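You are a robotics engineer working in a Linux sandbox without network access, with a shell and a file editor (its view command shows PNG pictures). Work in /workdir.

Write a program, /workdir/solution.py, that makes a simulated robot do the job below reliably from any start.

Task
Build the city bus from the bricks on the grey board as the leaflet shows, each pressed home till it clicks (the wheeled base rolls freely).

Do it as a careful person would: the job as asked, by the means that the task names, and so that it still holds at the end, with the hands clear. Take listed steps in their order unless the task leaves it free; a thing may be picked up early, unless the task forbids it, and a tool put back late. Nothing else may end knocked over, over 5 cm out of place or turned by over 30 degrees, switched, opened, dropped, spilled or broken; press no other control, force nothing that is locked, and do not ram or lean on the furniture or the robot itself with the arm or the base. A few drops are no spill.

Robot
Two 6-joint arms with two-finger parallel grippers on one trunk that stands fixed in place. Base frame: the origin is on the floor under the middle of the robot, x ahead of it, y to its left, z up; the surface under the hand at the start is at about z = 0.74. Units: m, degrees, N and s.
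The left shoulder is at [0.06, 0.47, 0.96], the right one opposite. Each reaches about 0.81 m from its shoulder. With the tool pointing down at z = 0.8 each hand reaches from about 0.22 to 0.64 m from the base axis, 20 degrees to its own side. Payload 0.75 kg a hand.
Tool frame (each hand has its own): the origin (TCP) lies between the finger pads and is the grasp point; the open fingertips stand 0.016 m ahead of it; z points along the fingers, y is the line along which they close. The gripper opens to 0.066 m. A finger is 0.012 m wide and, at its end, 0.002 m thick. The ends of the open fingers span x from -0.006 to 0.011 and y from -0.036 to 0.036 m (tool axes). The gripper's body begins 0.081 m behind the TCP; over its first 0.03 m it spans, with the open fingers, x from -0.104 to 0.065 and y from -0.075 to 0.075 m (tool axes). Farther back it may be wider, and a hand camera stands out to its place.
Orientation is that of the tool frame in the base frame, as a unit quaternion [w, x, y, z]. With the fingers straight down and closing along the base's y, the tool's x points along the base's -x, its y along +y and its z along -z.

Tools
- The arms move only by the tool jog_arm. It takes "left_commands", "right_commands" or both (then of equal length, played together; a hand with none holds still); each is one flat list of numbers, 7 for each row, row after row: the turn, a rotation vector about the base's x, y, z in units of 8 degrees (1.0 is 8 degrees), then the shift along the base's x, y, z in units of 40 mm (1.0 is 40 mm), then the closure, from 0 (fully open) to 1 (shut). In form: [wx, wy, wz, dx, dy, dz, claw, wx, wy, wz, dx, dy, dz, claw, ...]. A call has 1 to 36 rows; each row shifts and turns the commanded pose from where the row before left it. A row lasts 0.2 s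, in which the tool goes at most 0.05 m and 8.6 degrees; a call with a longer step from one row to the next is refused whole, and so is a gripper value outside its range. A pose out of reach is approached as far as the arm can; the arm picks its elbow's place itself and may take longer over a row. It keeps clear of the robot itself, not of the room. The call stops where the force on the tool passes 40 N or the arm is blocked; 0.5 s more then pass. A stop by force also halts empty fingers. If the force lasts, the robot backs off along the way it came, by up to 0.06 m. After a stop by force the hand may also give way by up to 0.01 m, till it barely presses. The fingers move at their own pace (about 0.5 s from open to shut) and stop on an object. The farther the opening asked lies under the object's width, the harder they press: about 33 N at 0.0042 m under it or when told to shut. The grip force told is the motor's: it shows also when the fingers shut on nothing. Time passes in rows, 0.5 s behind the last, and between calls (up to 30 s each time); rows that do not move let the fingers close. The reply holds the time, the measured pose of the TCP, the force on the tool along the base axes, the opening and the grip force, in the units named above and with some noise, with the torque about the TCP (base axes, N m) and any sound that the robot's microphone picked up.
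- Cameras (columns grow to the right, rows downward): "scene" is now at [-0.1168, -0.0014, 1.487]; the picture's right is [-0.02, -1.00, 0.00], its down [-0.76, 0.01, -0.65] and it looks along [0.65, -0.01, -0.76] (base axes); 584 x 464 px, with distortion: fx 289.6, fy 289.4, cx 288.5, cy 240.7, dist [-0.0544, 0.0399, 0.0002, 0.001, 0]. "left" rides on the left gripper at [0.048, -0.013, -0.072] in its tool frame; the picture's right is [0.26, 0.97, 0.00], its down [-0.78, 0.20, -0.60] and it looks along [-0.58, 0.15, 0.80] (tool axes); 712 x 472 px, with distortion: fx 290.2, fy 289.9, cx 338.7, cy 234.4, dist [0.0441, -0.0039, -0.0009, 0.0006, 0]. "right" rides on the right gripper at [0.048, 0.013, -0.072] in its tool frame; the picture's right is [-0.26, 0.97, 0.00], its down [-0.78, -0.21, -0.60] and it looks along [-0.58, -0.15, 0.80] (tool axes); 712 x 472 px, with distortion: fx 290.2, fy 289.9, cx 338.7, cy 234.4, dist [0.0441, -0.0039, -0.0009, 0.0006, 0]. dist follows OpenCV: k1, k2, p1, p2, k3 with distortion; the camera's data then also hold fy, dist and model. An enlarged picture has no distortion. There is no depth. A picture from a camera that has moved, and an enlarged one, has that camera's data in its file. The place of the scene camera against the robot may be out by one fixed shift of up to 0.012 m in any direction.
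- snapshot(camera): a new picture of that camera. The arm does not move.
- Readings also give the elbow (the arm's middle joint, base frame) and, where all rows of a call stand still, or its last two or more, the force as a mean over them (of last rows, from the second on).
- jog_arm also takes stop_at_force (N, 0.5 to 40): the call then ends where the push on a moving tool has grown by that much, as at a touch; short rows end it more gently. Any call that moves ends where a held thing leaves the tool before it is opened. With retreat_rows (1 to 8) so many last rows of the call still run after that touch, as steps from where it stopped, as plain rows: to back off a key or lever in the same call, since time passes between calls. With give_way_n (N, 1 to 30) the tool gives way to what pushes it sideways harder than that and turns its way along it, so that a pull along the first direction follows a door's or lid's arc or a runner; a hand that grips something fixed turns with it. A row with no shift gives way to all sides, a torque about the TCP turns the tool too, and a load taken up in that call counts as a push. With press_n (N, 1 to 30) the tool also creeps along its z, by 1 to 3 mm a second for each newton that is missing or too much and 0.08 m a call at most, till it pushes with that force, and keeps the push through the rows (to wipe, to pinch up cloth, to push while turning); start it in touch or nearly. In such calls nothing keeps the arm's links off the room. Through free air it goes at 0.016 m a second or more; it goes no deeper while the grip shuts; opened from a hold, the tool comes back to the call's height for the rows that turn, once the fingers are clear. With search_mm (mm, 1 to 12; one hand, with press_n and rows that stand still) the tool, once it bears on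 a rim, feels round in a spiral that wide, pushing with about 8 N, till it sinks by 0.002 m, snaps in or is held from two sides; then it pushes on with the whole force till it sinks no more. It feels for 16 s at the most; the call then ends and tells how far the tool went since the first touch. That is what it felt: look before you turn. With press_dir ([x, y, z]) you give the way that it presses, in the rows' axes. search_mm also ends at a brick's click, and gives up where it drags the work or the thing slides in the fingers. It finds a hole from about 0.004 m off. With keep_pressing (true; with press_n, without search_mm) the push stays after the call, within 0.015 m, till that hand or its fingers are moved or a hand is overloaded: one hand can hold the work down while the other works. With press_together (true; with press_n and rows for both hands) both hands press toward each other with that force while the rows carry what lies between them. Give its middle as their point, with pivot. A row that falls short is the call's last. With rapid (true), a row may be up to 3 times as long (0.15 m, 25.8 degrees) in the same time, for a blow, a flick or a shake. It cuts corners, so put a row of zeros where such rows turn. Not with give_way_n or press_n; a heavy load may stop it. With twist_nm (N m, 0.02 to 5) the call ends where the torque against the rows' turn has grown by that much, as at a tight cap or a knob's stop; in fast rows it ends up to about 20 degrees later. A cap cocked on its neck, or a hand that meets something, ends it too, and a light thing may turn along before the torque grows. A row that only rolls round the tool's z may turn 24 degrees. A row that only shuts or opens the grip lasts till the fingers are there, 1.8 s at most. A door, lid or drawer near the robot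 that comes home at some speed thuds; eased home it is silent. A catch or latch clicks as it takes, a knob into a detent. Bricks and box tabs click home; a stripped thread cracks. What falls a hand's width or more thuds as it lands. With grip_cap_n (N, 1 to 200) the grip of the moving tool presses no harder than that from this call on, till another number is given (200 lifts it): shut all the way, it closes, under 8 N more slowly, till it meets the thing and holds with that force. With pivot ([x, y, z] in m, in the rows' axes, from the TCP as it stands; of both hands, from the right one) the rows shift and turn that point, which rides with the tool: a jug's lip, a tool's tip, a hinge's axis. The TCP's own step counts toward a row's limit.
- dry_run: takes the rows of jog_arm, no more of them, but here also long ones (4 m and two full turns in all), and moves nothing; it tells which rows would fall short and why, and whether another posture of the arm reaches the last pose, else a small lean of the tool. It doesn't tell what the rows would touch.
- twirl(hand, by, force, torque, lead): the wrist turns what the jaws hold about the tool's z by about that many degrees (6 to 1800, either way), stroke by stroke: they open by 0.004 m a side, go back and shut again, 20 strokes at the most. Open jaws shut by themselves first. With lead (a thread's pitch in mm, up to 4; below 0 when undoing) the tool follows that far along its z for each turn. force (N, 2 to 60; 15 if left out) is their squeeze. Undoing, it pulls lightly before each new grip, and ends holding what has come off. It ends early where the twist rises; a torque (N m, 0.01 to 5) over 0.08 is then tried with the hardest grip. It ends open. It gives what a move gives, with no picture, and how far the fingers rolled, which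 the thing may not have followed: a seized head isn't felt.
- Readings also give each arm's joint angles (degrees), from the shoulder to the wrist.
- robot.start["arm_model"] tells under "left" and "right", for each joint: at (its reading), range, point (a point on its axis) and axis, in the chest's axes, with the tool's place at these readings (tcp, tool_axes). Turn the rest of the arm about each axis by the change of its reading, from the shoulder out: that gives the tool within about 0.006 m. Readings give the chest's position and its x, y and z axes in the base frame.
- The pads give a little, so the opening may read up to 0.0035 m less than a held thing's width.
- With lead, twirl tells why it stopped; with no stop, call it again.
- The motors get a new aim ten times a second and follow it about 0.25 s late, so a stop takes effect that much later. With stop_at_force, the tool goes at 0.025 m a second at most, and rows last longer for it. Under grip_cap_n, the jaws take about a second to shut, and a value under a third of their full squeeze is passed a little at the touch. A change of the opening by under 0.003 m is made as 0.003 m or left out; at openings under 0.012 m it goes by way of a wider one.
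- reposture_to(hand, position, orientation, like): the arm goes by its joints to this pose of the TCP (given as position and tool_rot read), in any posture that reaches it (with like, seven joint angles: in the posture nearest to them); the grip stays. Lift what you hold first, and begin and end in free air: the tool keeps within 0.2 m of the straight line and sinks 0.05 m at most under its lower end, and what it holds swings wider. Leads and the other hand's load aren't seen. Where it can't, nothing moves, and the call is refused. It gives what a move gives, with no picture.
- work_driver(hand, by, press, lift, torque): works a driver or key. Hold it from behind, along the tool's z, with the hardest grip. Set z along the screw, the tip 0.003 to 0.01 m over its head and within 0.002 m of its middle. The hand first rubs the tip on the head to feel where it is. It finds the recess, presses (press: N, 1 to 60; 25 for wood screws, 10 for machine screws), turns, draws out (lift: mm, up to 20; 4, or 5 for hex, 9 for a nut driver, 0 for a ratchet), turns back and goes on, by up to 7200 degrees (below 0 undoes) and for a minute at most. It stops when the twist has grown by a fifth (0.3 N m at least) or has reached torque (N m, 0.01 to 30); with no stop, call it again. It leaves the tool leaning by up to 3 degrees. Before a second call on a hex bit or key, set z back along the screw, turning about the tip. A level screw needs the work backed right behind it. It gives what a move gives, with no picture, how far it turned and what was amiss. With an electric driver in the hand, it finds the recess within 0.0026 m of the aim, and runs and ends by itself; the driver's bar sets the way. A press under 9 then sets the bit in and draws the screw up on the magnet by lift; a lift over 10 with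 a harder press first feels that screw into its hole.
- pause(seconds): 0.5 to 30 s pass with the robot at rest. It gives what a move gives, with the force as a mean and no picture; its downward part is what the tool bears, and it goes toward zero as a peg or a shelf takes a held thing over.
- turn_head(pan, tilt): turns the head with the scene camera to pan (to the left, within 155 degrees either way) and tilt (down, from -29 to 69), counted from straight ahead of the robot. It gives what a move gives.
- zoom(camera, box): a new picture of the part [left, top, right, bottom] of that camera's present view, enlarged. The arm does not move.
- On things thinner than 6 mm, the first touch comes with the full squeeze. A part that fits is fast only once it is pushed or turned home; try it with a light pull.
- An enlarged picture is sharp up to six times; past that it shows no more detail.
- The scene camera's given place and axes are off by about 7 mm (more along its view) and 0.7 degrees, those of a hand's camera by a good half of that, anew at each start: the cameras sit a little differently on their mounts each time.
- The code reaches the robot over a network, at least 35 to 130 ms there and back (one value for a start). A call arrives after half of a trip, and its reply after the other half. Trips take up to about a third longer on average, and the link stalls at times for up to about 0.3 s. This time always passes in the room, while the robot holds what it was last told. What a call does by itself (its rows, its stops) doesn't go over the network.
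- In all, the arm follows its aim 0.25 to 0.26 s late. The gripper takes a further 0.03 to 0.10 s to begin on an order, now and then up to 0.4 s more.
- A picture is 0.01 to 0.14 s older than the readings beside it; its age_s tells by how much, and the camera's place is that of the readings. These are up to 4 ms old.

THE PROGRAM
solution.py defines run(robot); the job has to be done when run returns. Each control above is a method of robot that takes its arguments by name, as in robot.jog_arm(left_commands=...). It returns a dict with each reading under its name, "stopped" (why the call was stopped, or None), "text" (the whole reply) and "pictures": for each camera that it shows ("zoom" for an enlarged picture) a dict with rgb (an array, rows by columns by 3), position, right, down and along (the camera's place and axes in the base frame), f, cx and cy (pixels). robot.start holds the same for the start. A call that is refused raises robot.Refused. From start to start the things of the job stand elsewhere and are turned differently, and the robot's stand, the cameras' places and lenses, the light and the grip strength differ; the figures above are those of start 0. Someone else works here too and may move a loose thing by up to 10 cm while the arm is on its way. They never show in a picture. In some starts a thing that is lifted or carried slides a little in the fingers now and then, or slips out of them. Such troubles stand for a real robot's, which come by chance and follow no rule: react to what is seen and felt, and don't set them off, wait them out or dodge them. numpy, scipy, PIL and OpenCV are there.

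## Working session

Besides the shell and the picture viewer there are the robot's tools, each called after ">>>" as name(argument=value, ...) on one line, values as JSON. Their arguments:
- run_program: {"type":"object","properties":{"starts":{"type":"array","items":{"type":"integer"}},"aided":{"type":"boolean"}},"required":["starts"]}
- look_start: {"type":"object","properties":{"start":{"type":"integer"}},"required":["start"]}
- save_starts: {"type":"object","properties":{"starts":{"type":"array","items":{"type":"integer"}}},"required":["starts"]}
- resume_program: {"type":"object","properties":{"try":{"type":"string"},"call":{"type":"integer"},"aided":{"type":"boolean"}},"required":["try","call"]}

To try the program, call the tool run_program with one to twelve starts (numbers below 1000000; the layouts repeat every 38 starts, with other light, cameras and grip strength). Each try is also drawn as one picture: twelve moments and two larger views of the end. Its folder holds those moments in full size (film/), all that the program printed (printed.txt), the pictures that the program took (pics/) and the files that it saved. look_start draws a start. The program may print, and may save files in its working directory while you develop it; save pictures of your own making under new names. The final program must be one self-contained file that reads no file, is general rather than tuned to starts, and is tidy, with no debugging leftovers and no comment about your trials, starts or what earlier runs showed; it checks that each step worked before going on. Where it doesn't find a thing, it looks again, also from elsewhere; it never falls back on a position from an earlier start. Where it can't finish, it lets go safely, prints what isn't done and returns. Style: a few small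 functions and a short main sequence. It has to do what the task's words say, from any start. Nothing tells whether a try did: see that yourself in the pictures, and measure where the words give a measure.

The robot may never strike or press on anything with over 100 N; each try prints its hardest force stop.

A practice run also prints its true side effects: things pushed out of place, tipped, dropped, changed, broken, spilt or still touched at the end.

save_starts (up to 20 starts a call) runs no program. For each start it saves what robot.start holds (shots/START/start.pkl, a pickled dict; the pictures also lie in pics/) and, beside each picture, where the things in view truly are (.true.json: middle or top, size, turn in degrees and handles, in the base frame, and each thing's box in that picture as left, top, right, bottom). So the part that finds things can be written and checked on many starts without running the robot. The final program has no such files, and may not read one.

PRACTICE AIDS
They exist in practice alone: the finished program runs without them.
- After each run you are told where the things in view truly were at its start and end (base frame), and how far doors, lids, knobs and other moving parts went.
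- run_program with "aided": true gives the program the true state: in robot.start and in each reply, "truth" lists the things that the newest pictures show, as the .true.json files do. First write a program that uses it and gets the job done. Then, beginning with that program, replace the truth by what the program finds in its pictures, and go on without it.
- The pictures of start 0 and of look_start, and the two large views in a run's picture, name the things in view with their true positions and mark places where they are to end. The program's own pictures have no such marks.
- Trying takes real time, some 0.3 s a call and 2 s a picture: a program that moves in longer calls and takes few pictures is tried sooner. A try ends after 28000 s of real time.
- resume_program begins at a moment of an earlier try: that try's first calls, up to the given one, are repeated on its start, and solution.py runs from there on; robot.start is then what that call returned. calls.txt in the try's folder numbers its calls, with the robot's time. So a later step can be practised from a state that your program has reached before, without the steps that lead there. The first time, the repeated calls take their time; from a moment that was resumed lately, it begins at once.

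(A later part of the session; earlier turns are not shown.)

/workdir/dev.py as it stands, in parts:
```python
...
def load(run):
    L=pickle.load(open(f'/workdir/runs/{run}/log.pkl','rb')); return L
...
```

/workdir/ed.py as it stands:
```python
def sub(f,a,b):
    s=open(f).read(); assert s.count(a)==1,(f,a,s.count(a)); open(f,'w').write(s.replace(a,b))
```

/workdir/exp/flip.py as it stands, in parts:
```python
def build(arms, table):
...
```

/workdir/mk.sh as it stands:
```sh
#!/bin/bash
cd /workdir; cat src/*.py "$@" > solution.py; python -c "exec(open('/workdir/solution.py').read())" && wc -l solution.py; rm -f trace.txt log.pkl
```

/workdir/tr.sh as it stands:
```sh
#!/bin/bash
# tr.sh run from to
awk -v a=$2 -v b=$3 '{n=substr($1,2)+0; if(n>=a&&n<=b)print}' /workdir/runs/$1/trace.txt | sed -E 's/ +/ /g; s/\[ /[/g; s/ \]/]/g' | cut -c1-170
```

```bash
cd /workdir && cat src/g_skills.py src/h_main.py exp/dbg.py exp/flip.py exp/lim.py; cat sum.sh t.sh
```

```text
# ---------------------------------------------------------------- handling

def travel(arm, table, goal):
    """Moves to a pose, lifting the hand and its load no higher than the things on the way require."""
    start, boxes = arm.pose(), [box_of(thing) for thing in table.things + [table.board]]
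    points = np.vstack([hand_points(arm.width())]
                       + [carry(arm.load.pose, box_points(piece.kind)) for piece in arm.held()])
    for level in np.arange(min(start[2, 3], goal[2, 3]), TABLE + 0.3, 0.01):
        ends = [moved(pose, max(level - pose[2, 3], 0) * Z) for pose in (start, goal)]
        way = arm.corrected(arm.between(*arm.angles(np.array(ends)), np.linspace(0, 1, 25)))
        if clearances(way, points, boxes).min() > 0.018:
            break
    arm.go(*[end for end, pose in zip(ends, (start, goal)) if end[2, 3] > pose[2, 3] + 0.002], goal, learn=False)


def locate(view, table, thing, reach, guesses=()):
    """A thing's pose in a hand's picture, near where it is thought to be."""
    fit = view.find(thing.kind.shape, [thing.pose, *guesses], reach, bodies(table.besides(thing)))
    shift, turn = gap(thing.pose, fit.pose)
    if fit.score < FOUND - 0.05 or norm(shift) > reach + 0.01 or norm(turn) > 13:
        raise Setback(f"{thing.kind} is not where it was")
    return fit.pose


def look_past_load(arm):
    """Measures anew how the load sits in the fingers, and gives the rest of the picture."""
    view = arm.look()
    for piece in arm.held():
        part = view.favouring(piece.kind.colour)
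        fit = part.find(piece.kind.shape, [piece.pose], 0.008)
        if fit.score < FOUND + 0.1:
            tool = arm.pose() @ frame(TIP - 0.004 * Z)
            swung = [moved(piece.pose, turn=angle * tool[:3, 1], about=tool[:3, 3]) for angle in range(-90, 91, 6)]
            fit = max(fit, part.find(piece.kind.shape, swung, 0.015, keep=8))
        if fit.score < FOUND - 0.1:
            raise Setback(f"{piece.kind} has shifted in the fingers")
        arm.load.pose = inv(arm.pose()) @ fit.pose
        view.paint(view.covered, carry(fit.pose, 1.03 * piece.kind.shape.points), 1)
    return view


def sight(arm, table, thing):
    """Finds a thing from afar with the hand's camera and takes the arm's bearings from it."""
    reach, arm.doubt = arm.doubt, UNSURE
    guesses = [moved(thing.pose, rise * Z, yaw * Z) for rise, yaw in lattice((-0.012, 0, 0.012), (-4, 0, 4))]
    top = frame(thing.kind.shape.box()[0] + uppermost(thing.pose) * thing.kind.shape.box()[1] / 2)
    arm.anchor(locate(look_past_load(arm), table, thing, reach, guesses) @ top, thing.pose @ top, (0.4, 0.4, 1))
    arm.doubt = SURE


def watch(arm, table, thing):
    """Follows a thing from close by."""
    pose = locate(look_past_load(arm), table, thing, 0.01)
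    if arm.load and (norm(gap(pose, levelled(pose))[1]) > 8 or pose[2, 3] > thing.pose[2, 3] + 0.007):
        raise Setback(f"{thing.kind} does not stand on its wheels")
    thing.pose = pose


def hover(arm, table, thing, aim, offset):
    """Comes to rest at an offset from an aim, which follows what the camera sees."""
    for _ in range(4):
        arm.come(moved(aim(), offset))
        watch(arm, table, thing)
        shift, turn = gap(arm.pose(), moved(aim(), offset))
        if norm(shift * (1, 1, 0.6)) < 0.0016 and norm(turn) < 1.5:
            return


def pick(arm, table, piece, grip):
    """Lowers the fingers round a piece, shuts them and lifts it."""
    def aim():
        return piece.pose @ grip.pose

    arm.claw = 1 - grip.opening() / OPEN
    surveyed, up = piece.pose, piece.pose[:3, :3] @ uppermost(piece.pose)
    way = up * (((piece.body().points - carry(aim(), TIP)) @ up).max() + 0.006)
    travel(arm, table, standoff(moved(aim(), way - 0.02 * Z)))
    sight(arm, table, piece)
    for nudge in (0, 0, 0.0008, -0.0008, 0.0014, -0.0014):
        hover(arm, table, piece, aim, way)
        arm.come(aim() @ frame(nudge * Y), way, learn=False)
        watch(arm, table, piece)
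        if all(abs(gap(aim(), arm.pose())[0]) < (0.004, 0.004, grip.depth / 5)):
            break
    else:
        raise Setback(f"the fingers do not get round {piece.kind}")
    arm.grip(0)
    if abs(arm.width() - grip.width) > 0.005:
        raise Setback(f"the fingers missed {piece.kind}")
    arm.load = Thing(piece.kind, inv(arm.pose()) @ piece.pose)
    arm.anchor(piece.pose, surveyed, 0.7)
    piece.pose = surveyed
    table.things.remove(piece)
    arm.go(moved(arm.pose(), 0.028 * Z))
    look_past_load(arm)


def let_go(arm, table, opening):
    """Opens the fingers without any push on the load, and draws them off it."""
    arm.push(0)
    table.things += arm.held()
    arm.load = None
    arm.grip(opening)
    arm.go(moved(arm.pose(), 0.03 * Z))


def put(arm, table, place, opening):
    """Lowers the load to a place until the table bears it."""
    tool = place @ inv(arm.load.pose)
    travel(arm, table, moved(tool, 0.035 * Z))
    arm.go(moved(tool, 0.018 * Z))
    with suppress(Setback):
        look_past_load(arm)
    tool = place @ inv(arm.load.pose)
    for height in np.arange(0.006, -0.025, -0.004):
        before = arm.pose()[2, 3]
        arm.go(moved(tool, height * Z), learn=False)
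        if arm.pose()[2, 3] > max(before - 0.0015, tool[2, 3] + height + 0.003):
            break
    let_go(arm, table, opening)


def misfit(arm, bus, seat):
    """How far the points of the load's underside are from their places on the bus."""
    underside = box_points(arm.load.kind) * (1, 1, 0)
    return carry(arm.held()[0].pose, underside) - carry(bus.pose @ seat, underside)


def press(arm, clicks, limit):
    """Pushes ever harder until so many bricks sit home."""
    with suppress(Setback):
        for force in (12, 17, 22, 26, 30, 33, 36, 40):
            if arm.link.clicks < clicks and force <= limit:
                arm.push(force)


def takes_hold(arm, table, seat, sunk):
    """Presses the load on; true if it clicks, sinks below a height or holds against a light pull."""
    press(arm, table.steps + 1, arm.load.kind.bears)
    if arm.link.clicks > table.steps:
        return True
    bus, pressed = table.bus(), arm.pose()
    with suppress(Setback):
        watch(arm, table, bus)
    if misfit(arm, bus, seat)[:, 2].mean() < sunk and norm(gap(arm.held()[0].pose, bus.pose @ seat)[1]) < 4:
        return True
    arm.push(0)
    arm.go(moved(arm.pose(), 0.008 * Z), learn=False)
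    watch(arm, table, bus)
    if stuck := arm.link.clicks > table.steps or misfit(arm, bus, seat)[:, 2].min() < STUD_HEIGHT:
        arm.go(pressed, learn=False)
    return stuck


def attach(arm, table, grip):
    """Sets the load on its studs, anew as long as it lands on their tops, and presses it home."""
    def aim():
        slide = arm.load.pose @ grip.pose
        if norm(carry(slide, TIP) - TIP) > 0.009 or norm(turn_of(slide)) > 9:
            raise Setback(f"{step.kind} sits askew in the fingers")
        return bus.pose @ seat @ inv(arm.load.pose)

    bus, step, nudge = table.bus(), LEAFLET[table.steps], 0
    _, seat = min(seatings(arm, bus.pose, step, inv(arm.load.pose)), key=lambda seating: seating[0])
    clear_of_neighbour = 0.003 * bus.pose[:3, 0] * (step.kind in (BONNET, ROOF))
    travel(arm, table, moved(aim(), 0.05 * Z))
    sight(arm, table, bus)
    for attempt in range(12):
        hover(arm, table, bus, aim, 0.012 * Z + clear_of_neighbour)
        arm.come(moved(aim(), 0.001 * Z + nudge), learn=False)
        arm.push(6)
        watch(arm, table, bus)
        errors, leeway = misfit(arm, bus, seat), 0.0001 * attempt
        caught = max(norm(errors[:, :2], axis=1).max() - 0.0012, errors[:, 2].mean() - step.kind.caught) < leeway
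        if (caught or arm.link.clicks > table.steps) and takes_hold(arm, table, seat, 0.002 + leeway):
            break
        arm.push(0)
        nudge = 0.0006 * (attempt > 2) * frame(turn=137 * attempt * Z)[:3, 0] - errors.mean(0) * (0.4, 0.4, 0)
    else:
        raise Setback(f"{step.kind} does not go onto its studs")
    table.steps += 1
    bus.kind, arm.load = BUSES[table.steps], None
    let_go(arm, table, grip.opening())
    watch(arm, table, bus)


def tamp(arm, table, step):
    """Presses a piece of the bus with the shut fingertips, if they can get at it."""
    def aim():
        return bus.pose @ tools[costs.argmin()]

    bus, top = table.bus(), step.pose @ frame(step.kind.shape.box()[1] * Z)
    tools = top @ np.array(facing(Z)) @ DOWN @ frame(-TIP)
    others = [box_of(other) for other in LEAFLET[:table.steps] if other is not step]
    costs = arm.strain(bus.pose @ tools) + crowding(clearances(tools, hand_points(0), others), 0.001)
    if costs.min() < HOPELESS / 2:
        arm.claw = 0.6
        travel(arm, table, moved(aim(), 0.05 * Z))
        sight(arm, table, bus)
        arm.claw = 1
        hover(arm, table, bus, aim, 0.009 * Z)
        arm.come(moved(aim(), -0.004 * Z), learn=False)
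        arm.push(6)
        press(arm, table.steps, step.kind.bears + 4)
        let_go(arm, table, 0)


# ---------------------------------------------------------------- the job

MOST_MOVES, MOST_SETBACKS = 60, 16


def withdraw(arm, table):
    travel(arm, table, arm.corrected(arm.home))
    arm.park()


@contextmanager
def outing(arm, table, refuge=None, opening=OPEN):
    """Whatever happens inside, the arm ends empty and parked; a load that is left over goes to the refuge."""
    try:
        yield
    finally:
        with suppress(Setback):
            if arm.load and arm.width() > 0.005:
                put(arm, table, refuge, opening)
        with suppress(Setback):
            if arm.claw == 1:
                let_go(arm, table, min(opening, arm.width() + 0.016))
        for _ in range(3):
            with suppress(Setback):
                withdraw(arm, table)
                break


def look_around(arms, table):
    """Surveys the table with the head's camera and, while something needed is missing, with those of the hands."""
    table.survey(table.head, table.things)
    needed = {BUSES[table.steps], *(step.kind for step in LEAFLET[table.steps:][:1])}
    for side, ahead in lattice((-0.3, 0.3, 0.05), (0.02, -0.12)):
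        if needed & set(table.missing()):
            arm = min(arms, key=lambda arm: abs(arm.shoulder[1] - side))
            with outing(arm, table):
                arm.claw = 0
                travel(arm, table, frame((table.board.pose[0, 3] + ahead - 0.08 * (side == 0.05), side, 0.96)) @ DOWN)
                table.survey(Gaze(arm.look))


def firm_up(arm, table):
    """Presses the pieces of the bus, last first, until every one has clicked."""
    with outing(arm, table):
        for step in reversed(LEAFLET[:table.steps]):
            if arm.link.clicks < table.steps:
                tamp(arm, table, step)


def carry_out(move, table):
    """Makes one move; after a setback, the things that it concerned have to be found afresh."""
    arm, opening, angles = move.arm, move.grip.opening(), move.arm.angles(move.piece.pose @ move.grip.pose)
    refuge = move.place if move.piece.body().points[:, 2].min() > TABLE + BRICK else move.piece.pose
    try:
        with outing(arm, table, refuge, opening):
            pick(arm, table, move.piece, move.grip)
            if move.place is None:
                attach(arm, table, move.grip)
            else:
                put(arm, table, move.place, opening)
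    except Setback:
        arm.mishaps.append(angles)
        table.things = [thing for thing in table.things if thing.kind.colour not in (move.piece.kind.colour, "black")]
        raise


def build(arms, table):
    """Works through the leaflet, looking anew before each move."""
    setbacks, firmed = 0, Counter()
    for _ in range(MOST_MOVES):
        try:
            look_around(arms, table)
            if table.link.clicks < table.steps and firmed[table.steps] < 2:
                firmed[table.steps] += 1
                firm_up(arms[0], table)
            elif table.steps < len(LEAFLET):
                carry_out(next_move(arms, table), table)
            else:
                return
        except Setback as setback:
            print(f"Setback: {setback}.")
            if (setbacks := setbacks + 1) == MOST_SETBACKS:
                return


def report(table):
    faults = [f"{step.kind} is not on the bus" for step in LEAFLET[table.steps:]]
    if table.link.clicks < table.steps:
        faults.append(f"{table.steps - table.link.clicks} of the pieces on the bus did not click home")
    if BUSES[table.steps] in table.missing():
        faults.append("the bus is not seen standing as built")
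    print(f"Not done: {'; '.join(faults)}." if faults else "The bus is built, and every piece has clicked home.")


def run(robot):
    link = Link(robot)
    arms, table = [Arm(link, side) for side in ("right", "left")], Table(link)
    try:
        for arm in arms:
            arm.park()
            arm.calibrate()
        table.find_board()
        build(arms, table)
    except Setback as setback:
        print(f"Setback: {setback}.")
    report(table)


# ---- development logging
import pickle, time, traceback
np.set_printoptions(precision=1, suppress=True, linewidth=220)
_LOG=[]; _TXT=open('trace.txt','w'); _N=[0]; _T0=time.time(); _PK=open('log.pkl','wb'); _TR=[None]
def say(*a): print('[%d]'%_N[0],*a,file=_TXT,flush=True)
def mm(T): return '%s%s'%(T[:3,3]*1000,turn_of(T))
class _Robot:
    def __init__(s,r): s.r=r; s.start=r.start; s.Refused=r.Refused
    def __getattr__(s,n):
        def f(**k):
            r=getattr(s.r,n)(**k); _N[0]+=1
            if r.get('truth'): _TR[0]=r['truth']
            if r.get('stopped') or r.get('heard'): say('   !!',n,r.get('stopped'),r.get('heard'))
            return r
        return f
_KINDS=[*BUSES,BEAM,BONNET,SIDE_WINDOW,END_WINDOW,ROOF,SIGN]
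def _wrap(owner,name,before=None,after=None):
    f=getattr(owner,name) if owner else globals()[name]
    def g(*a,**k):
        if before: before(*a,**k)
        r=f(*a,**k)
        if after: after(r,*a,**k)
        return r
    setattr(owner,name,g) if owner else globals().__setitem__(name,g)
def _view(r,v,*a,**k): v.n=_N[0]; v.kept=[]
_wrap(View,'__init__',after=_view)
def _found(r,v,shape,poses,reach,others=Shape(),keep=4):
    k=[i for i,x in enumerate(_KINDS) if x.shape is shape]
    if not k: return
    if not v.kept: pickle.dump(('view',v.n,dict(png=cv2.imencode('.png',v.rgb)[1],f=v.focal,middle=v.middle,camera=v.camera,covered=cv2.imencode('.png',v.covered)[1],truth=_TR[0])),_PK); v.kept.append(1)
    pickle.dump(('fit',v.n,dict(kind=k[0],start=poses[0],reach=reach,pose=r.pose,score=r.score,merit=r.merit,others=getattr(others,'src',[]))),_PK); _PK.flush()
    say('      fit',_KINDS[k[0]].colour,'%.2f/%.0f'%(r.score,r.merit),mm(inv(poses[0])@r.pose))
_wrap(View,'find',after=_found)
def _bodies(r,things): r.src=[(_KINDS.index(t.kind),t.pose) for t in things]
_wrap(None,'bodies',after=_bodies)
def _rtz(a,d):
    o=unit((a.pose()[:3,3]-a.shoulder)*(1,1,0)); return np.array([o,np.cross(Z,o),Z])@d
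def _F(a): return 'F%s w%.1f'%(_rtz(a,a.reply[a.side+'_wrist_force']),a.width()*1000)
_wrap(Arm,'go',after=lambda r,a,*p,learn=True,**k:say('    go' if learn else '    GO',_rtz(a,gap(p[-1],a.pose())[0]*1000),_rtz(a,gap(p[-1],a.pose())[1]),_F(a)))
_P=[0]
_wrap(Arm,'push',before=lambda a,*f,**k:_P.__setitem__(0,a.pose()),after=lambda r,a,*f,**k:say('    push',f[0],_rtz(a,gap(_P[0],a.pose())[0]*1000),_F(a)))
_wrap(Arm,'grip',after=lambda r,a,w:say('    grip %.0f'%(w*1000),_F(a),a.reply[a.side+'_finger_force']))
_wrap(Arm,'anchor',after=lambda r,a,*t:say('   anchor',a.offset*1000,a.twist,'q',a.angles(a.pose()).round(),'sag',a.sag,'fr',a.friction.round(2).tolist()))
_wrap(Arm,'calibrate',after=lambda r,a:say('calib',a.side,mm(r.pose),'%.2f'%r.score))
_wrap(None,'misfit',after=lambda r,a,b,s:_once('   misfit %.1f'%(norm(r[:,:2],axis=1).max()*1000),_rtz(a,r.mean(0)*1000),turn_of(inv(b.pose@s)@a.held()[0].pose),'hold',mm(inv(a.load.pose)@frame(TIP)@DOWN)))
_L=[0]
def _once(*a):
    if _L[0]!=_N[0]: say(*a)
    _L[0]=_N[0]
def _move(m,t):
    say('MOVE step',t.steps,m.arm.side,m.piece.kind,'cost %.0f'%m.cost,'at',mm(m.piece.pose),'to',None if m.place is None else mm(m.place),'w%.0f'%(m.grip.width*1000),'bother %.1f'%m.grip.bother,'t%.0f cpu%.0f'%(time.time()-_T0,time.process_time()))
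_wrap(None,'carry_out',before=_move)
for _n in('pick','put','attach','press','let_go','withdraw','tamp'): _wrap(None,_n,before=lambda *a,_n=_n,**k:say(' ',_n))
_wrap(Table,'survey',after=lambda r,t,*a:say('survey missing',[str(k) for k in t.missing()],'clicks',t.link.clicks,'steps',t.steps))
_wrap(Setback,'__init__',before=lambda s,*a:say('SETBACK',*a))
_run=run
def run(robot):
    try: _run(_Robot(robot))
    except Exception: say(traceback.format_exc()); print(traceback.format_exc())
    print('calls',_N[0],'real %.0f cpu %.0f'%(time.time()-_T0,time.process_time())); _PK.close(); _TXT.close()


def build(arms, table):
    ids={0.15: 1, 0.137: 3, 0.098: 5, 0.227: 7}; s=ids[min(ids,key=lambda y:abs(y-table.link.start['left_position'][1]))]
    cases={1:[(ROOF,[X,-Z])],3:[(BONNET,[-Y,-Z])],5:[(BONNET,[X]),(END_WINDOW,[Y])],7:[(SIGN,[X,-Z]),(SIDE_WINDOW,[X])]}[s]
    def get(kind):
        table.steps=0; look_around(arms,table)
        p=min((t for t in table.things if t.kind is kind),key=lambda t:(uppermost(t.pose)[2],t.pose[1,3]))
        u=min(_TR[0],key=lambda u:norm(p.middle()-u['centre'])); say('STATE',kind,uppermost(p.pose),'true',u['name'],u['tilt']); print(kind,uppermost(p.pose),u['tilt'],len(table.things))
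        return p
    for kind,ups in cases:
        for up in ups:
            for _ in range(2):
                with suppress(Setback):
                    p=get(kind); poses=places(table,kind,up)
                    costs=overhang(table,kind,poses)+crowding(gaps(kind,poses,table.besides(p))-.04,.01)
                    carry_out(best_carry(arms,table,p,[g for g in grips(kind,uppermost(p.pose)) if g.pose[:3,2]@up<-.6],poses,costs),table); break
        for _ in range(5):
            with suppress(Setback):
                p=get(kind)
                if uppermost(p.pose)[2]>0: break
                carry_out(advance(arms,table,p),table)
def report(t): pass
MOST_SETBACKS=5
#!/bin/bash
# sum.sh rundir... : one line per run
for r in "$@"; do python - "$r" <<'PY'
import sys,re
o=''
for l in open(sys.argv[1]+'/trace.txt'):
    n=l[1:l.find(']')]
    if m:=re.search(r'MOVE step (\d+) (\w)\w+ the (\w\w\w)',l): o+=' | %s%s%s%s@%s'%(m[1],m[2].upper(),m[3],'' if 'None' in l else '>',n)
    elif m:=re.search(r'misfit (\S+) \[ *\S+ +\S+ +(\S+?) ?\]',l): o+=' %s/%s'%(m[1],m[2])
    elif '!!' in l: o+=' '+l.split(None,3)[3].strip().replace('None ','').replace('click','C')[:70]
    elif 'SETBACK' in l: o+=' **%s@%s**'%(l.split('SETBACK')[1].strip()[:60],n)
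    elif re.search(r'missing \[.+\]',l): o+=' MISSING'+l.split('missing')[1].strip()
    elif re.search(r'\] +(tamp|nudge)',l): o+=' '+l.split()[1]
    elif 'Error' in l: o+=' '+l.strip()
print(sys.argv[1].split('/')[-1],o)
PY
done
#!/bin/bash
./tr.sh $1 $2 $3 | uniq | sed -E 's/ F\[[^]]* ([-0-9.]+)\]/ Fz\1/; s/ sag .*//' | cut -c1-${4:-125}
```

```bash
cd /workdir && python - <<'E'
import pickle
for s in range(20):
    d=pickle.load(open(f'shots/{s}/start.pkl','rb')); print(s,d['left_position'],end='; ')
E
python - <<'E'
from ed import sub
import os
os.chdir('/workdir')
sub('exp/flip.py','def build(arms, table):\n','_build=build\ndef build(arms, table):\n')
sub('exp/flip.py',"    cases=","    if min(abs(y-table.link.start['left_position'][1]) for y in ids)>.0012: return _build(arms,table)\n    cases=")
E
./mk.sh exp/dbg.py exp/lim.py exp/flip.py
```

```text
0 [0.3125, 0.1654, 1.0703]; 1 [0.3883, 0.1501, 0.9733]; 2 [0.3801, 0.1719, 0.9975]; 3 [0.3257, 0.1372, 1.0585]; 4 [0.3188, 0.1528, 1.0418]; 5 [0.339, 0.0975, 0.994]; 6 [0.2702, 0.1032, 1.0782]; 7 [0.3507, 0.2273, 1.0115]; 8 [0.3411, 0.0903, 1.0326]; 9 [0.2661, 0.1126, 1.0841]; 10 [0.2694, 0.1046, 1.0632]; 11 [0.4415, 0.3212, 1.032]; 12 [0.3265, 0.1337, 1.0317]; 13 [0.3474, 0.0571, 0.9724]; 14 [0.3408, 0.0896, 1.0393]; 15 [0.3213, 0.1468, 1.021]; 16 [0.3731, 0.1878, 1.0109]; 17 [0.3568, 0.2861, 0.9947]; 18 [0.3624, 0.2078, 1.0383]; 19 [0.3563, 0.2986, 1.0]; 1500 solution.py
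```

>>> run_program(starts=[1,3,5,7,12,19], aided=true)

```text
start 1: the program ran to its end; ended at 212 s after 48 calls; force stops 0; side effects: none; picture: runs/018_start1/film.png
truly, at the start (base frame, m): black wheeled base middle [0.548, -0.348, 0.764], turned -67.0 degrees; blue one-by-eight brick middle [0.353, -0.268, 0.758], turned -90.0 degrees; blue one-by-eight brick middle [0.353, 0.176, 0.758], turned -166.0 degrees; red two-by-four sloped brick middle [0.408, -0.238, 0.758], turned 179.0 degrees; yellow one-by-four window frame middle [0.357, -0.415, 0.767], turned 103.0 degrees; yellow one-by-four window frame middle [0.447, 0.107, 0.767], turned -133.0 degrees; white one-by-four window frame middle [0.435, 0.356, 0.761], turned 155.0 degrees; white one-by-four window frame middle [0.383, 0.28, 0.767], turned 119.0 degrees; red four-by-four building plate middle [0.572, 0.219, 0.751], turned 174.0 degrees; red four-by-four building plate middle [0.429, -0.393, 0.751], turned -180.0 degrees; yellow one-by-two brick middle [0.557, 0.341, 0.752], turned -61.0 degrees; building board middle [0.485, -0.07, 0.743], turned -90.0 degrees; toy wheel middle [0.486, -0.304, 0.76], turned to 0.0 degrees (shut 0.0, open 360.0)
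truly, at the end (base frame, m): black wheeled base middle [0.554, -0.362, 0.764], turned -67.0 degrees; blue one-by-eight brick middle [0.353, -0.268, 0.758], turned -90.0 degrees; blue one-by-eight brick middle [0.353, 0.176, 0.758], turned -166.0 degrees; red two-by-four sloped brick middle [0.408, -0.238, 0.758], turned 179.0 degrees; yellow one-by-four window frame middle [0.357, -0.415, 0.767], turned 103.0 degrees; yellow one-by-four window frame middle [0.447, 0.107, 0.767], turned -133.0 degrees; white one-by-four window frame middle [0.435, 0.356, 0.761], turned 155.0 degrees; white one-by-four window frame middle [0.383, 0.28, 0.767], turned 119.0 degrees; red four-by-four building plate middle [0.572, 0.219, 0.751], turned 174.0 degrees; red four-by-four building plate middle [0.429, -0.393, 0.751], turned -180.0 degrees; yellow one-by-two brick middle [0.557, 0.341, 0.752], turned -61.0 degrees; toy wheel middle [0.542, -0.438, 0.76], turned to 63.0 degrees (shut 0.0, open 360.0); toy wheel middle [0.492, -0.318, 0.76], turned to 4.2 degrees (shut 0.0, open 360.0); toy wheel middle [0.616, -0.407, 0.76], turned to 63.6 degrees (shut 0.0, open 360.0); toy wheel middle [0.566, -0.287, 0.76], turned to 51.3 degrees (shut 0.0, open 360.0)
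truly, parts that move: toy wheel turns from 0 (shut) to 360 (open) degrees: 0 at the start, 0 to 0 on the way, 0 at the end; toy wheel turns from 0 (shut) to 360 (open) degrees: 0 at the start, 0 to 0 on the way, 0 at the end; toy wheel turns from 0 (shut) to 360 (open) degrees: 0 at the start, 0 to 0 on the way, 0 at the end; toy wheel turns from 0 (shut) to 360 (open) degrees: 0 at the start, 0 to 0 on the way, 0 at the end; toy wheel turns from 0 (shut) to 360 (open) degrees: 0 at the start, 0 to 0 on the way, 0 at the end; toy wheel turns from 0 (shut) to 360 (open) degrees: 1 at the start, 1 to 1 on the way, 1 at the end; toy wheel turns from 0 (shut) to 360 (open) degrees: 18.4 at the start, 18.4 to 18.4 on the way, 18.4 at the end; toy wheel turns from 0 (shut) to 360 (open) degrees: 19.4 at the start, 19.4 to 19.4 on the way, 19.4 at the end
the red 4x4 plate [0. 0. 1.] 0 11
the red 4x4 plate [0. 0. 1.] 0 11
the red 4x4 plate [0. 0. 1.] 0 11
Traceback (most recent call last):
  File "solution.py", line 1472, in run
    try: _run(_Robot(robot))
         ~~~~^^^^^^^^^^^^^^^
  File "solution.py", line 1409, in run
    build(arms, table)
    ~~~~~^^^^^^^^^^^^^
  File "solution.py", line 1494, in build
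    carry_out(best_carry(arms,table,p,[g for g in grips(kind,uppermost(p.pose)) if g.pose[:3,2]@up<-.6],poses,costs),table); break
              ~~~~~~~~~~^^^^^^^^^^^^^^^^^^^^^^^^^^^^^^^^^^^^^^^^^^^^^^^^^^^^^^^^^^^^^^^^^^^^^^^^^^^^^^^^^^^^^^^^^^^^
  File "solution.py", line 1025, in best_carry
    return min(picks)
ValueError: min() iterable argument is empty

calls 48 real 467 cpu 183

start 3: the program ran to its end; ended at 509 s after 219 calls; force stops 0; side effects: none; picture: runs/018_start3/film.png
truly, at the start (base frame, m): black wheeled base middle [0.531, -0.285, 0.764], turned -89.0 degrees; blue one-by-eight brick middle [0.353, -0.268, 0.758], turned -90.0 degrees; blue one-by-eight brick middle [0.44, 0.328, 0.756], turned 100.0 degrees; red two-by-four sloped brick middle [0.408, -0.238, 0.758], turned 179.0 degrees; yellow one-by-four window frame middle [0.334, -0.428, 0.767], turned 175.0 degrees; yellow one-by-four window frame middle [0.51, 0.1, 0.767], turned 5.0 degrees; white one-by-four window frame middle [0.619, 0.217, 0.767], turned -151.0 degrees; white one-by-four window frame middle [0.451, 0.211, 0.767], turned -70.0 degrees; red four-by-four building plate middle [0.546, 0.333, 0.749], turned 33.0 degrees; red four-by-four building plate middle [0.426, -0.379, 0.751], turned 55.0 degrees; yellow one-by-two brick middle [0.346, 0.251, 0.758], turned -127.0 degrees; building board middle [0.485, -0.07, 0.743], turned -90.0 degrees; toy wheel middle [0.49, -0.22, 0.76], turned to 0.0 degrees (shut 0.0, open 360.0); toy wheel middle [0.57, -0.219, 0.76], turned to 0.0 degrees (shut 0.0, open 360.0); toy wheel middle [0.492, -0.35, 0.76], turned to 0.0 degrees (shut 0.0, open 360.0)
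truly, at the end (base frame, m): black wheeled base middle [0.531, -0.285, 0.764], turned -89.0 degrees; blue one-by-eight brick middle [0.353, -0.268, 0.758], turned -90.0 degrees; blue one-by-eight brick middle [0.44, 0.328, 0.756], turned 100.0 degrees; red two-by-four sloped brick middle [0.388, -0.102, 0.752], turned 150.0 degrees; yellow one-by-four window frame middle [0.334, -0.428, 0.767], turned 175.0 degrees; yellow one-by-four window frame middle [0.51, 0.1, 0.767], turned 5.0 degrees; white one-by-four window frame middle [0.619, 0.217, 0.767], turned -151.0 degrees; white one-by-four window frame middle [0.451, 0.211, 0.767], turned -70.0 degrees; red four-by-four building plate middle [0.546, 0.333, 0.749], turned 33.0 degrees; red four-by-four building plate middle [0.426, -0.379, 0.751], turned 55.0 degrees; yellow one-by-two brick middle [0.346, 0.251, 0.758], turned -127.0 degrees; toy wheel middle [0.492, -0.35, 0.76], turned to 0.0 degrees (shut 0.0, open 360.0); toy wheel middle [0.49, -0.22, 0.76], turned to 0.0 degrees (shut 0.0, open 360.0)
truly, parts that move: toy wheel turns from 0 (shut) to 360 (open) degrees: 0 at the start, 0 to 0 on the way, 0 at the end; toy wheel turns from 0 (shut) to 360 (open) degrees: 0 at the start, 0 to 0 on the way, 0 at the end; toy wheel turns from 0 (shut) to 360 (open) degrees: 0 at the start, 0 to 0 on the way, 0 at the end; toy wheel turns from 0 (shut) to 360 (open) degrees: 0 at the start, 0 to 0 on the way, 0 at the end; toy wheel turns from 0 (shut) to 360 (open) degrees: 0 at the start, 0 to 0 on the way, 0 at the end
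the red sloped brick [0. 0. 1.] 0 11
the red sloped brick [ 0. -1.  0.] 90 11
the red sloped brick [ 0.  0. -1.] 140 11
the red sloped brick [ 0.  0. -1.] 140 11
the red sloped brick [ 0.  0. -1.] 140 11
the red sloped brick [ 0.  0. -1.] 140 11
the red sloped brick [ 0.  0. -1.] 140 11
calls 219 real 815 cpu 210

start 5: the program ran to its end; ended at 329 s after 133 calls; force stops 0; side effects: none; picture: runs/018_start5/film.png
truly, at the start (base frame, m): black wheeled base middle [0.581, -0.309, 0.764], turned 116.0 degrees; blue one-by-eight brick middle [0.321, -0.261, 0.757], turned -65.0 degrees; blue one-by-eight brick middle [0.354, 0.131, 0.758], turned -88.0 degrees; red two-by-four sloped brick middle [0.408, -0.238, 0.758], turned 179.0 degrees; yellow one-by-four window frame middle [0.408, -0.448, 0.767], turned 26.0 degrees; yellow one-by-four window frame middle [0.4, 0.1, 0.767], turned -90.0 degrees; white one-by-four window frame middle [0.485, 0.167, 0.767], turned -65.0 degrees; white one-by-four window frame middle [0.333, 0.242, 0.767], turned 16.0 degrees; red four-by-four building plate middle [0.61, 0.219, 0.751], turned -3.0 degrees; red four-by-four building plate middle [0.432, -0.376, 0.751], turned 79.0 degrees; yellow one-by-two brick middle [0.385, 0.292, 0.758], turned 91.0 degrees; building board middle [0.485, -0.07, 0.743], turned -90.0 degrees; toy wheel middle [0.517, -0.268, 0.76], turned to 0.0 degrees (shut 0.0, open 360.0); toy wheel middle [0.589, -0.233, 0.76], turned to -0.0 degrees (shut 0.0, open 360.0)
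truly, at the end (base frame, m): black wheeled base middle [0.581, -0.309, 0.764], turned 116.0 degrees; blue one-by-eight brick middle [0.321, -0.261, 0.757], turned -65.0 degrees; blue one-by-eight brick middle [0.355, 0.131, 0.758], turned -88.0 degrees; red two-by-four sloped brick middle [0.388, -0.043, 0.758], turned 15.0 degrees; yellow one-by-four window frame middle [0.408, -0.448, 0.767], turned 26.0 degrees; yellow one-by-four window frame middle [0.4, 0.1, 0.767], turned -90.0 degrees; white one-by-four window frame middle [0.415, -0.127, 0.767], turned -164.0 degrees; white one-by-four window frame middle [0.333, 0.242, 0.767], turned 16.0 degrees; red four-by-four building plate middle [0.61, 0.219, 0.751], turned -4.0 degrees; red four-by-four building plate middle [0.432, -0.376, 0.751], turned 79.0 degrees; yellow one-by-two brick middle [0.385, 0.292, 0.758], turned 91.0 degrees; toy wheel middle [0.573, -0.385, 0.76], turned to -0.0 degrees (shut 0.0, open 360.0); toy wheel middle [0.517, -0.268, 0.76], turned to -0.0 degrees (shut 0.0, open 360.0); toy wheel middle [0.645, -0.35, 0.76], turned to 0.0 degrees (shut 0.0, open 360.0); toy wheel middle [0.589, -0.233, 0.76], turned to -0.0 degrees (shut 0.0, open 360.0)
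truly, parts that move: toy wheel turns from 0 (shut) to 360 (open) degrees: 0 at the start, 0 to 0 on the way, -0 at the end; toy wheel turns from 0 (shut) to 360 (open) degrees: -0 at the start, -0 to -0 on the way, -0 at the end; toy wheel turns from 0 (shut) to 360 (open) degrees: -0 at the start, -0 to -0 on the way, -0 at the end; toy wheel turns from 0 (shut) to 360 (open) degrees: 0 at the start, 0 to 0 on the way, 0 at the end
the red sloped brick [0. 0. 1.] 0 11
the red sloped brick [1. 0. 0.] 90 11
the red sloped brick [0. 0. 1.] 0 11
the white window [0. 0. 1.] 0 11
the white window [0. 1. 0.] 90 11
the white window [0. 0. 1.] 0 11
calls 133 real 588 cpu 172

start 7: the program ran to its end; ended at 492 s after 222 calls; force stops 0; side effects: none; picture: runs/018_start7/film.png
truly, at the start (base frame, m): black wheeled base middle [0.541, -0.204, 0.764], turned 45.0 degrees; blue one-by-eight brick middle [0.359, -0.238, 0.758], turned 22.0 degrees; blue one-by-eight brick middle [0.35, 0.238, 0.758], turned -89.0 degrees; red two-by-four sloped brick middle [0.401, -0.131, 0.758], turned 178.0 degrees; yellow one-by-four window frame middle [0.307, -0.317, 0.765], turned 41.0 degrees; yellow one-by-four window frame middle [0.445, 0.206, 0.767], turned 129.0 degrees; white one-by-four window frame middle [0.356, 0.37, 0.767], turned 150.0 degrees; white one-by-four window frame middle [0.598, 0.379, 0.767], turned 15.0 degrees; red four-by-four building plate middle [0.481, 0.352, 0.751], turned -137.0 degrees; red four-by-four building plate middle [0.416, -0.341, 0.751], turned 177.0 degrees; yellow one-by-two brick middle [0.542, 0.244, 0.758], turned 77.0 degrees; toy wheel middle [0.466, -0.222, 0.76], turned to -0.0 degrees (shut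 0.0, open 360.0); building board middle [0.479, 0.036, 0.743], turned -90.0 degrees; toy wheel middle [0.558, -0.13, 0.76], turned to -0.0 degrees (shut 0.0, open 360.0); toy wheel middle [0.523, -0.279, 0.76], turned to -0.0 degrees (shut 0.0, open 360.0); toy wheel middle [0.615, -0.187, 0.76], turned to -0.0 degrees (shut 0.0, open 360.0)
truly, at the end (base frame, m): black wheeled base middle [0.541, -0.204, 0.764], turned 45.0 degrees; blue one-by-eight brick middle [0.359, -0.238, 0.758], turned 22.0 degrees; blue one-by-eight brick middle [0.351, 0.239, 0.758], turned -89.0 degrees; red two-by-four sloped brick middle [0.401, -0.131, 0.758], turned 178.0 degrees; yellow one-by-four window frame middle [0.379, -0.032, 0.767], turned -174.0 degrees; yellow one-by-four window frame middle [0.445, 0.206, 0.767], turned 129.0 degrees; white one-by-four window frame middle [0.356, 0.37, 0.767], turned 150.0 degrees; white one-by-four window frame middle [0.598, 0.379, 0.767], turned 15.0 degrees; red four-by-four building plate middle [0.481, 0.352, 0.751], turned -137.0 degrees; red four-by-four building plate middle [0.416, -0.34, 0.751], turned 177.0 degrees; yellow one-by-two brick middle [0.377, -0.002, 0.758], turned 95.0 degrees; toy wheel middle [0.523, -0.279, 0.76], turned to -0.0 degrees (shut 0.0, open 360.0); toy wheel middle [0.466, -0.222, 0.76], turned to -0.0 degrees (shut 0.0, open 360.0)
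truly, parts that move: toy wheel turns from 0 (shut) to 360 (open) degrees: -0 at the start, -0 to -0 on the way, -0 at the end; toy wheel turns from 0 (shut) to 360 (open) degrees: -0 at the start, -0 to -0 on the way, -0 at the end; toy wheel turns from 0 (shut) to 360 (open) degrees: -0 at the start, -0 to -0 on the way, -0 at the end; toy wheel turns from 0 (shut) to 360 (open) degrees: -0 at the start, -0 to -0 on the way, -0 at the end
the yellow 1x2 brick [0. 0. 1.] 0 11
the yellow 1x2 brick [-1.  0.  0.] 90 11
the yellow 1x2 brick [ 0. -0. -1.] 180 11
the yellow 1x2 brick [ 0. -1.  0.] 90 11
the yellow 1x2 brick [0. 0. 1.] 0 11
the yellow window [0. 0. 1.] 8 11
the yellow window [0. 0. 1.] 8 11
the yellow window [-1.  0.  0.] 90 11
the yellow window [0. 0. 1.] 0 11
calls 222 real 755 cpu 193

start 12: the program ran to its end; ended at 1197 s after 616 calls; force stops 0; side effects: none; picture: runs/018_start12/film.png
truly, at the start (base frame, m): black wheeled base middle [0.569, -0.316, 0.764], turned -50.0 degrees; blue one-by-eight brick middle [0.35, -0.27, 0.758], turned -92.0 degrees; blue one-by-eight brick middle [0.327, 0.304, 0.748], turned -106.0 degrees; red two-by-four sloped brick middle [0.406, -0.241, 0.758], turned 177.0 degrees; yellow one-by-four window frame middle [0.435, -0.352, 0.767], turned 171.0 degrees; yellow one-by-four window frame middle [0.492, 0.069, 0.767], turned 162.0 degrees; white one-by-four window frame middle [0.372, 0.133, 0.767], turned 177.0 degrees; white one-by-four window frame middle [0.479, 0.165, 0.767], turned 143.0 degrees; red four-by-four building plate middle [0.543, 0.291, 0.751], turned 19.0 degrees; red four-by-four building plate middle [0.417, -0.424, 0.751], turned 165.0 degrees; yellow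 one-by-two brick middle [0.448, 0.268, 0.758], turned 7.0 degrees; building board middle [0.488, -0.076, 0.743], turned -92.0 degrees; toy wheel middle [0.496, -0.291, 0.76], turned to -0.0 degrees (shut 0.0, open 360.0)
truly, at the end (base frame, m): black wheeled base middle [0.568, -0.348, 0.764], turned -90.0 degrees; blue one-by-eight brick middle [0.544, -0.364, 0.79], turned -90.0 degrees; blue one-by-eight brick middle [0.592, -0.364, 0.79], turned -90.0 degrees; red two-by-four sloped brick middle [0.569, -0.284, 0.79], turned 90.0 degrees; yellow one-by-four window frame middle [0.544, -0.364, 0.819], turned -90.0 degrees; yellow one-by-four window frame middle [0.592, -0.364, 0.819], turned 90.0 degrees; white one-by-four window frame middle [0.568, -0.308, 0.819], turned 0.0 degrees; white one-by-four window frame middle [0.568, -0.42, 0.818], turned 0.0 degrees; red four-by-four building plate middle [0.568, -0.332, 0.841], turned 90.0 degrees; red four-by-four building plate middle [0.568, -0.396, 0.841], turned 0.0 degrees; yellow one-by-two brick middle [0.568, -0.308, 0.854], turned 180.0 degrees; toy wheel middle [0.528, -0.413, 0.76], turned to 32.8 degrees (shut 0.0, open 360.0); toy wheel middle [0.529, -0.283, 0.76], turned to 23.7 degrees (shut 0.0, open 360.0); toy wheel middle [0.609, -0.283, 0.76], turned to -11.6 degrees (shut 0.0, open 360.0)
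truly, parts that move: toy wheel turns from 0 (shut) to 360 (open) degrees: -0 at the start, -0 to -0 on the way, -0 at the end; toy wheel turns from 0 (shut) to 360 (open) degrees: -0 at the start, -0 to 1.6 on the way, 1.6 at the end; toy wheel turns from 0 (shut) to 360 (open) degrees: 0 at the start, 0 to 0 on the way, 0 at the end; toy wheel turns from 0 (shut) to 360 (open) degrees: 0 at the start, 0 to 0 on the way, -0 at the end; toy wheel turns from 0 (shut) to 360 (open) degrees: 0 at the start, 0 to 0 on the way, 0 at the end; toy wheel turns from 0 (shut) to 360 (open) degrees: 1.5 at the start, 1.5 to 1.5 on the way, 1.5 at the end; toy wheel turns from 0 (shut) to 360 (open) degrees: 0 at the start, 0 to 0 on the way, 0 at the end; toy wheel turns from 0 (shut) to 360 (open) degrees: 1 at the start, 1 to 1 on the way, 1 at the end
calls 616 real 1752 cpu 449

start 19: the program ran to its end; ended at 1266 s after 615 calls; force stops 0; side effects: none; picture: runs/018_start19/film.png
truly, at the start (base frame, m): black wheeled base middle [0.497, -0.234, 0.764], turned 175.0 degrees; blue one-by-eight brick middle [0.385, -0.35, 0.758], turned 160.0 degrees; blue one-by-eight brick middle [0.345, 0.334, 0.758], turned -15.0 degrees; red two-by-four sloped brick middle [0.408, -0.119, 0.758], turned 111.0 degrees; yellow one-by-four window frame middle [0.292, -0.205, 0.767], turned 87.0 degrees; yellow one-by-four window frame middle [0.493, 0.178, 0.767], turned -70.0 degrees; white one-by-four window frame middle [0.319, 0.465, 0.761], turned 132.0 degrees; white one-by-four window frame middle [0.405, 0.247, 0.767], turned -78.0 degrees; red four-by-four building plate middle [0.55, 0.284, 0.751], turned 30.0 degrees; red four-by-four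 building plate middle [0.357, -0.248, 0.751], turned 127.0 degrees; yellow one-by-two brick middle [0.269, 0.278, 0.748], turned -87.0 degrees; building board middle [0.429, 0.027, 0.743], turned -92.0 degrees; toy wheel middle [0.435, -0.189, 0.76], turned to 0.0 degrees (shut 0.0, open 360.0); toy wheel middle [0.429, -0.269, 0.76], turned to 0.0 degrees (shut 0.0, open 360.0); toy wheel middle [0.565, -0.2, 0.76], turned to 0.0 degrees (shut 0.0, open 360.0)
truly, at the end (base frame, m): black wheeled base middle [0.51, -0.253, 0.764], turned 88.0 degrees; blue one-by-eight brick middle [0.486, -0.268, 0.79], turned -92.0 degrees; blue one-by-eight brick middle [0.534, -0.27, 0.79], turned 88.0 degrees; red two-by-four sloped brick middle [0.512, -0.189, 0.79], turned 88.0 degrees; yellow one-by-four window frame middle [0.486, -0.268, 0.818], turned 88.0 degrees; white one-by-four window frame middle [0.508, -0.325, 0.818], turned -2.0 degrees; white one-by-four window frame middle [0.512, -0.213, 0.818], turned 178.0 degrees; red four-by-four building plate middle [0.511, -0.237, 0.841], turned -92.0 degrees; red four-by-four building plate middle [0.509, -0.301, 0.841], turned 88.0 degrees; yellow one-by-two brick middle [0.512, -0.213, 0.854], turned -2.0 degrees; toy wheel middle [0.468, -0.316, 0.76], turned to -75.9 degrees (shut 0.0, open 360.0); toy wheel middle [0.472, -0.186, 0.76], turned to -37.4 degrees (shut 0.0, open 360.0); toy wheel middle [0.552, -0.189, 0.76], turned to 22.8 degrees (shut 0.0, open 360.0)
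truly, parts that move: toy wheel turns from 0 (shut) to 360 (open) degrees: 0 at the start, 0 to 0 on the way, 0 at the end; toy wheel turns from 0 (shut) to 360 (open) degrees: 0 at the start, 0 to 0 on the way, 0 at the end; toy wheel turns from 0 (shut) to 360 (open) degrees: 0 at the start, 0 to 0.2 on the way, 0.2 at the end; toy wheel turns from 0 (shut) to 360 (open) degrees: 0 at the start, -0.4 to 0 on the way, -0.4 at the end; toy wheel turns from 0 (shut) to 360 (open) degrees: -0.2 at the start, -0.2 to -0.2 on the way, -0.2 at the end; toy wheel turns from 0 (shut) to 360 (open) degrees: 0.1 at the start, 0.1 to 0.1 on the way, 0.1 at the end; toy wheel turns from 0 (shut) to 360 (open) degrees: 0.4 at the start, 0.4 to 0.4 on the way, 0.4 at the end; toy wheel turns from 0 (shut) to 360 (open) degrees: 0.2 at the start, 0.2 to 0.2 on the way, 0.2 at the end
Setback: the blue 1x8 brick is not where it was.
Setback: the yellow window sits askew in the fingers.
calls 615 real 1776 cpu 469
```

```bash
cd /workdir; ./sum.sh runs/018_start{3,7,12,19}
```

```text
018_start3  | 0Rred>@22 | 0Lred>@50 | 0Lred>@83 | 0Rred>@115 **the red sloped brick is not where it was@123** | 0Rred>@133 | 0Rred>@161 | 0Rred>@189
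018_start7  | 0Lyel>@23 | 0Ryel>@52 | 0Lyel>@82 | 0Ryel>@110 | 0Ryel>@150 **the yellow window is not where it was@152** | 0Ryel>@162 | 0Ryel>@189
018_start12  | 0Rbla>@22 | 0Rblu@48 0.6/3.1 C | 1Lblu>@80 | 1Rblu>@107 | 1Rblu@141 2.1/5.1 1.1/5. 1.4/5.1 0.5/3.8 C | 2Rred@192 0.9/4. C | 3Ryel@226 0.4/3.4 C | 4Lyel>@254 | 4Ryel@284 1.0/4.4 1.2/4.6 0.5/1.2 C | 5Lwhi>@324 | 5Rwhi@351 0.9/4.5 0.2/2.6 C | 6Lwhi>@389 | 6Rwhi@415 0.3/2.3 C | 7Rred@443 1.9/4. 0.2/3.2 C | 8Lred>@484 | 8Rred@509 0.2/3. C | 9Lyel>@544 | 9Ryel@571 1.6/4.3 1.3/4.3 0.2/0.4 C
018_start19  | 0Rbla>@22 | 0Rblu@50 0.3/3.1 C | 1Lblu>@82 | 1Rblu@111 **the blue 1x8 brick is not where it was@115** | 1Rblu@123 0.1/3.4 C | 2Rred@158 0.6/3.4 C | 3Ryel@190 0.5/2.5 C | 4Lyel>@220 | 4Ryel@248 **the yellow window sits askew in the fingers@261** | 4Ryel@283 0.3/0.9 C | 5Lwhi>@311 | 5Rwhi@340 0.4/1.8 C | 6Lwhi>@372 | 6Rwhi@401 0.5/0.8 C | 7Rred@429 0.7/4.3 C | 8Lred>@464 | 8Rred@492 0.3/2.9 C | 9Lyel>@524 | 9Ryel>@554 | 9Ryel@584 C 0.3/0.1
```

```bash
cd /workdir; grep -E "MOVE|STATE|SETBACK" runs/018_start3/trace.txt | cut -c1-220; grep -E "MOVE|STATE|SETBACK" runs/018_start7/trace.txt | cut -c1-220 | tail -8;  ./t.sh 018_start7 150 154; ./t.sh 018_start19 111 117
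```

```text
[22] STATE the red sloped brick [0. 0. 1.] true red two-by-four sloped brick 0
[22] MOVE step 0 right the red sloped brick cost 23 at [ 426.  -240.2  746. ][ -0.    0.  -91.2] to [439.9 -59.8 761.8][ -15.6  119.3 -119.3] w64 bother 2.0 t293 cpu97
[50] STATE the red sloped brick [ 0. -1.  0.] true red two-by-four sloped brick 90
[50] MOVE step 0 left the red sloped brick cost 18 at [439.2 -67.9 761.8][ -12.2  121.2 -121.2] to [442.9 -41.2 769.4][180.   -0.2   0. ] w64 bother 2.0 t374 cpu114
[83] STATE the red sloped brick [ 0.  0. -1.] true red two-by-four sloped brick 140
[83] MOVE step 0 left the red sloped brick cost 55 at [441.8 -25.7 761.5][139.8  -2.5   0.7] to [428.  -11.1 769.4][-23.3 178.5  -0. ] w64 bother 1.0 t459 cpu130
[115] STATE the red sloped brick [ 0.  0. -1.] true red two-by-four sloped brick 140
[115] MOVE step 0 right the red sloped brick cost 54 at [431.6 -26.8 761.4][  20.4 -164.2  -60. ] to [ 412.8 -101.1  769.4][156.   89.8   0. ] w64 bother 1.0 t527 cpu144
[123] SETBACK the red sloped brick is not where it was
[133] STATE the red sloped brick [ 0.  0. -1.] true red two-by-four sloped brick 140
[133] MOVE step 0 right the red sloped brick cost 55 at [440.9 -56.1 760.9][  86.1 -123.   -45.7] to [ 412.8 -101.1  769.4][-68.7 166.4  -0. ] w64 bother 1.5 t601 cpu180
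[161] STATE the red sloped brick [ 0.  0. -1.] true red two-by-four sloped brick 140
[161] MOVE step 0 right the red sloped brick cost 53 at [ 423.7 -107.   761.5][  60.7 -144.9  -52. ] to [ 412.8 -101.1  769.4][156.   89.8   0. ] w64 bother 1.0 t672 cpu194
[189] STATE the red sloped brick [ 0.  0. -1.] true red two-by-four sloped brick 140
[189] MOVE step 0 right the red sloped brick cost 54 at [398.8 -97.2 760.9][123.   71.3  26.6] to [ 412.8 -101.1  769.4][156.   89.8   0. ] w64 bother 1.0 t746 cpu207
[150] STATE the yellow window [0. 0. 1.] true yellow one-by-four window frame 8
[150] MOVE step 0 right the yellow window cost 12 at [ 301.5 -298.   743.9][-2.8 -8.4 40.4] to [495.6  70.8 777.8][ 57.8 -75.9  57.8] w16 bother 2.0 t576 cpu150
[152] SETBACK the yellow window is not where it was
[162] STATE the yellow window [0. 0. 1.] true yellow one-by-four window frame 8
[162] MOVE step 0 right the yellow window cost 17 at [ 301.5 -298.   743.9][-2.7 -8.5 40.4] to [495.6  70.8 777.8][ 57.8 -75.9  57.8] w16 bother 2.0 t620 cpu172
[189] STATE the yellow window [-1.  0.  0.] true yellow one-by-four window frame 90
[189] MOVE step 0 right the yellow window cost 26 at [482.2  74.2 777.8][ 82.2  59.9 -82.2] to [384.4 -39.  746. ][ 0.  -0.  -0.4] w16 bother 2.0 t684 cpu184
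[222] STATE the yellow window [0. 0. 1.] true yellow one-by-four window frame 0
[150] fit black 0.72/664 [-15. -1.7 -2.][-0. -0.1 0.1]
[150] fit black 0.72/664 [16.7 -1. -1.2][0. -0.1 0.1]
[150] fit black 0.72/668 [0. -0.1 -0.1][-0. -0. 0.]
[150] survey missing [] clicks 0 steps 0
[150] STATE the yellow window [0. 0. 1.] true yellow one-by-four window frame 8
[150] MOVE step 0 right the yellow window cost 12 at [301.5 -298. 743.9][-2.8 -8.4 40.4] to [495.6 70.8 777.8][57.8 -75.9 57.
[150] pick
[151] GO [-0.5 -0.6 1.1] [0.3 0.1 0.5] Fz0.6 w29.3
[152] fit yellow 0.76/67 [-26.9 21.6 0.3][4. 5.9 -2.1]
[152] SETBACK the yellow window is not where it was
[152] withdraw
[153] GO [-1.4 1. 4.5] [0.1 -0.8 0.4] Fz1. w29.3
[111] fit black 0.75/657 [-16.3 -1.1 -1.2][-0. 0. -0.]
[111] fit black 0.75/657 [15.4 -1.8 -1.9][-0.1 0. 0.]
[111] fit black 0.75/662 [-0. -0. -0.][-0. 0. -0.]
[111] survey missing [] clicks 1 steps 1
[111] MOVE step 1 right the blue 1x8 brick cost 9 at [305.6 12.7 746.][-0. -0. 88.9] to None w16 bother 0.0 t506 cpu140
[111] pick
[112] GO [0.6 -0.4 -1.8] [-0.2 -0.2 -0.1] Fz0. w29.4
[113] fit blue 0.72/127 [-0.4 3. -1.5][-1.1 0.7 -0.1]
[113] anchor [-12.6 14.8 2.1] [2.3 -0.6 -2.5] q [62. -35. 50. -2. 75. -29.]
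[114] go [-2.1 0.7 -3.8] [0.1 0.3 0.1] Fz3.6 w29.4
[115] fit blue 0.38/-4 [-13.9 -8.9 0.4][-0.1 0.1 -0.7]
[115] SETBACK the blue 1x8 brick is not where it was
[115] withdraw
[116] GO [-2.6 1.3 3.8] [0.1 -0.5 -0.] Fz-4.7 w29.4
```

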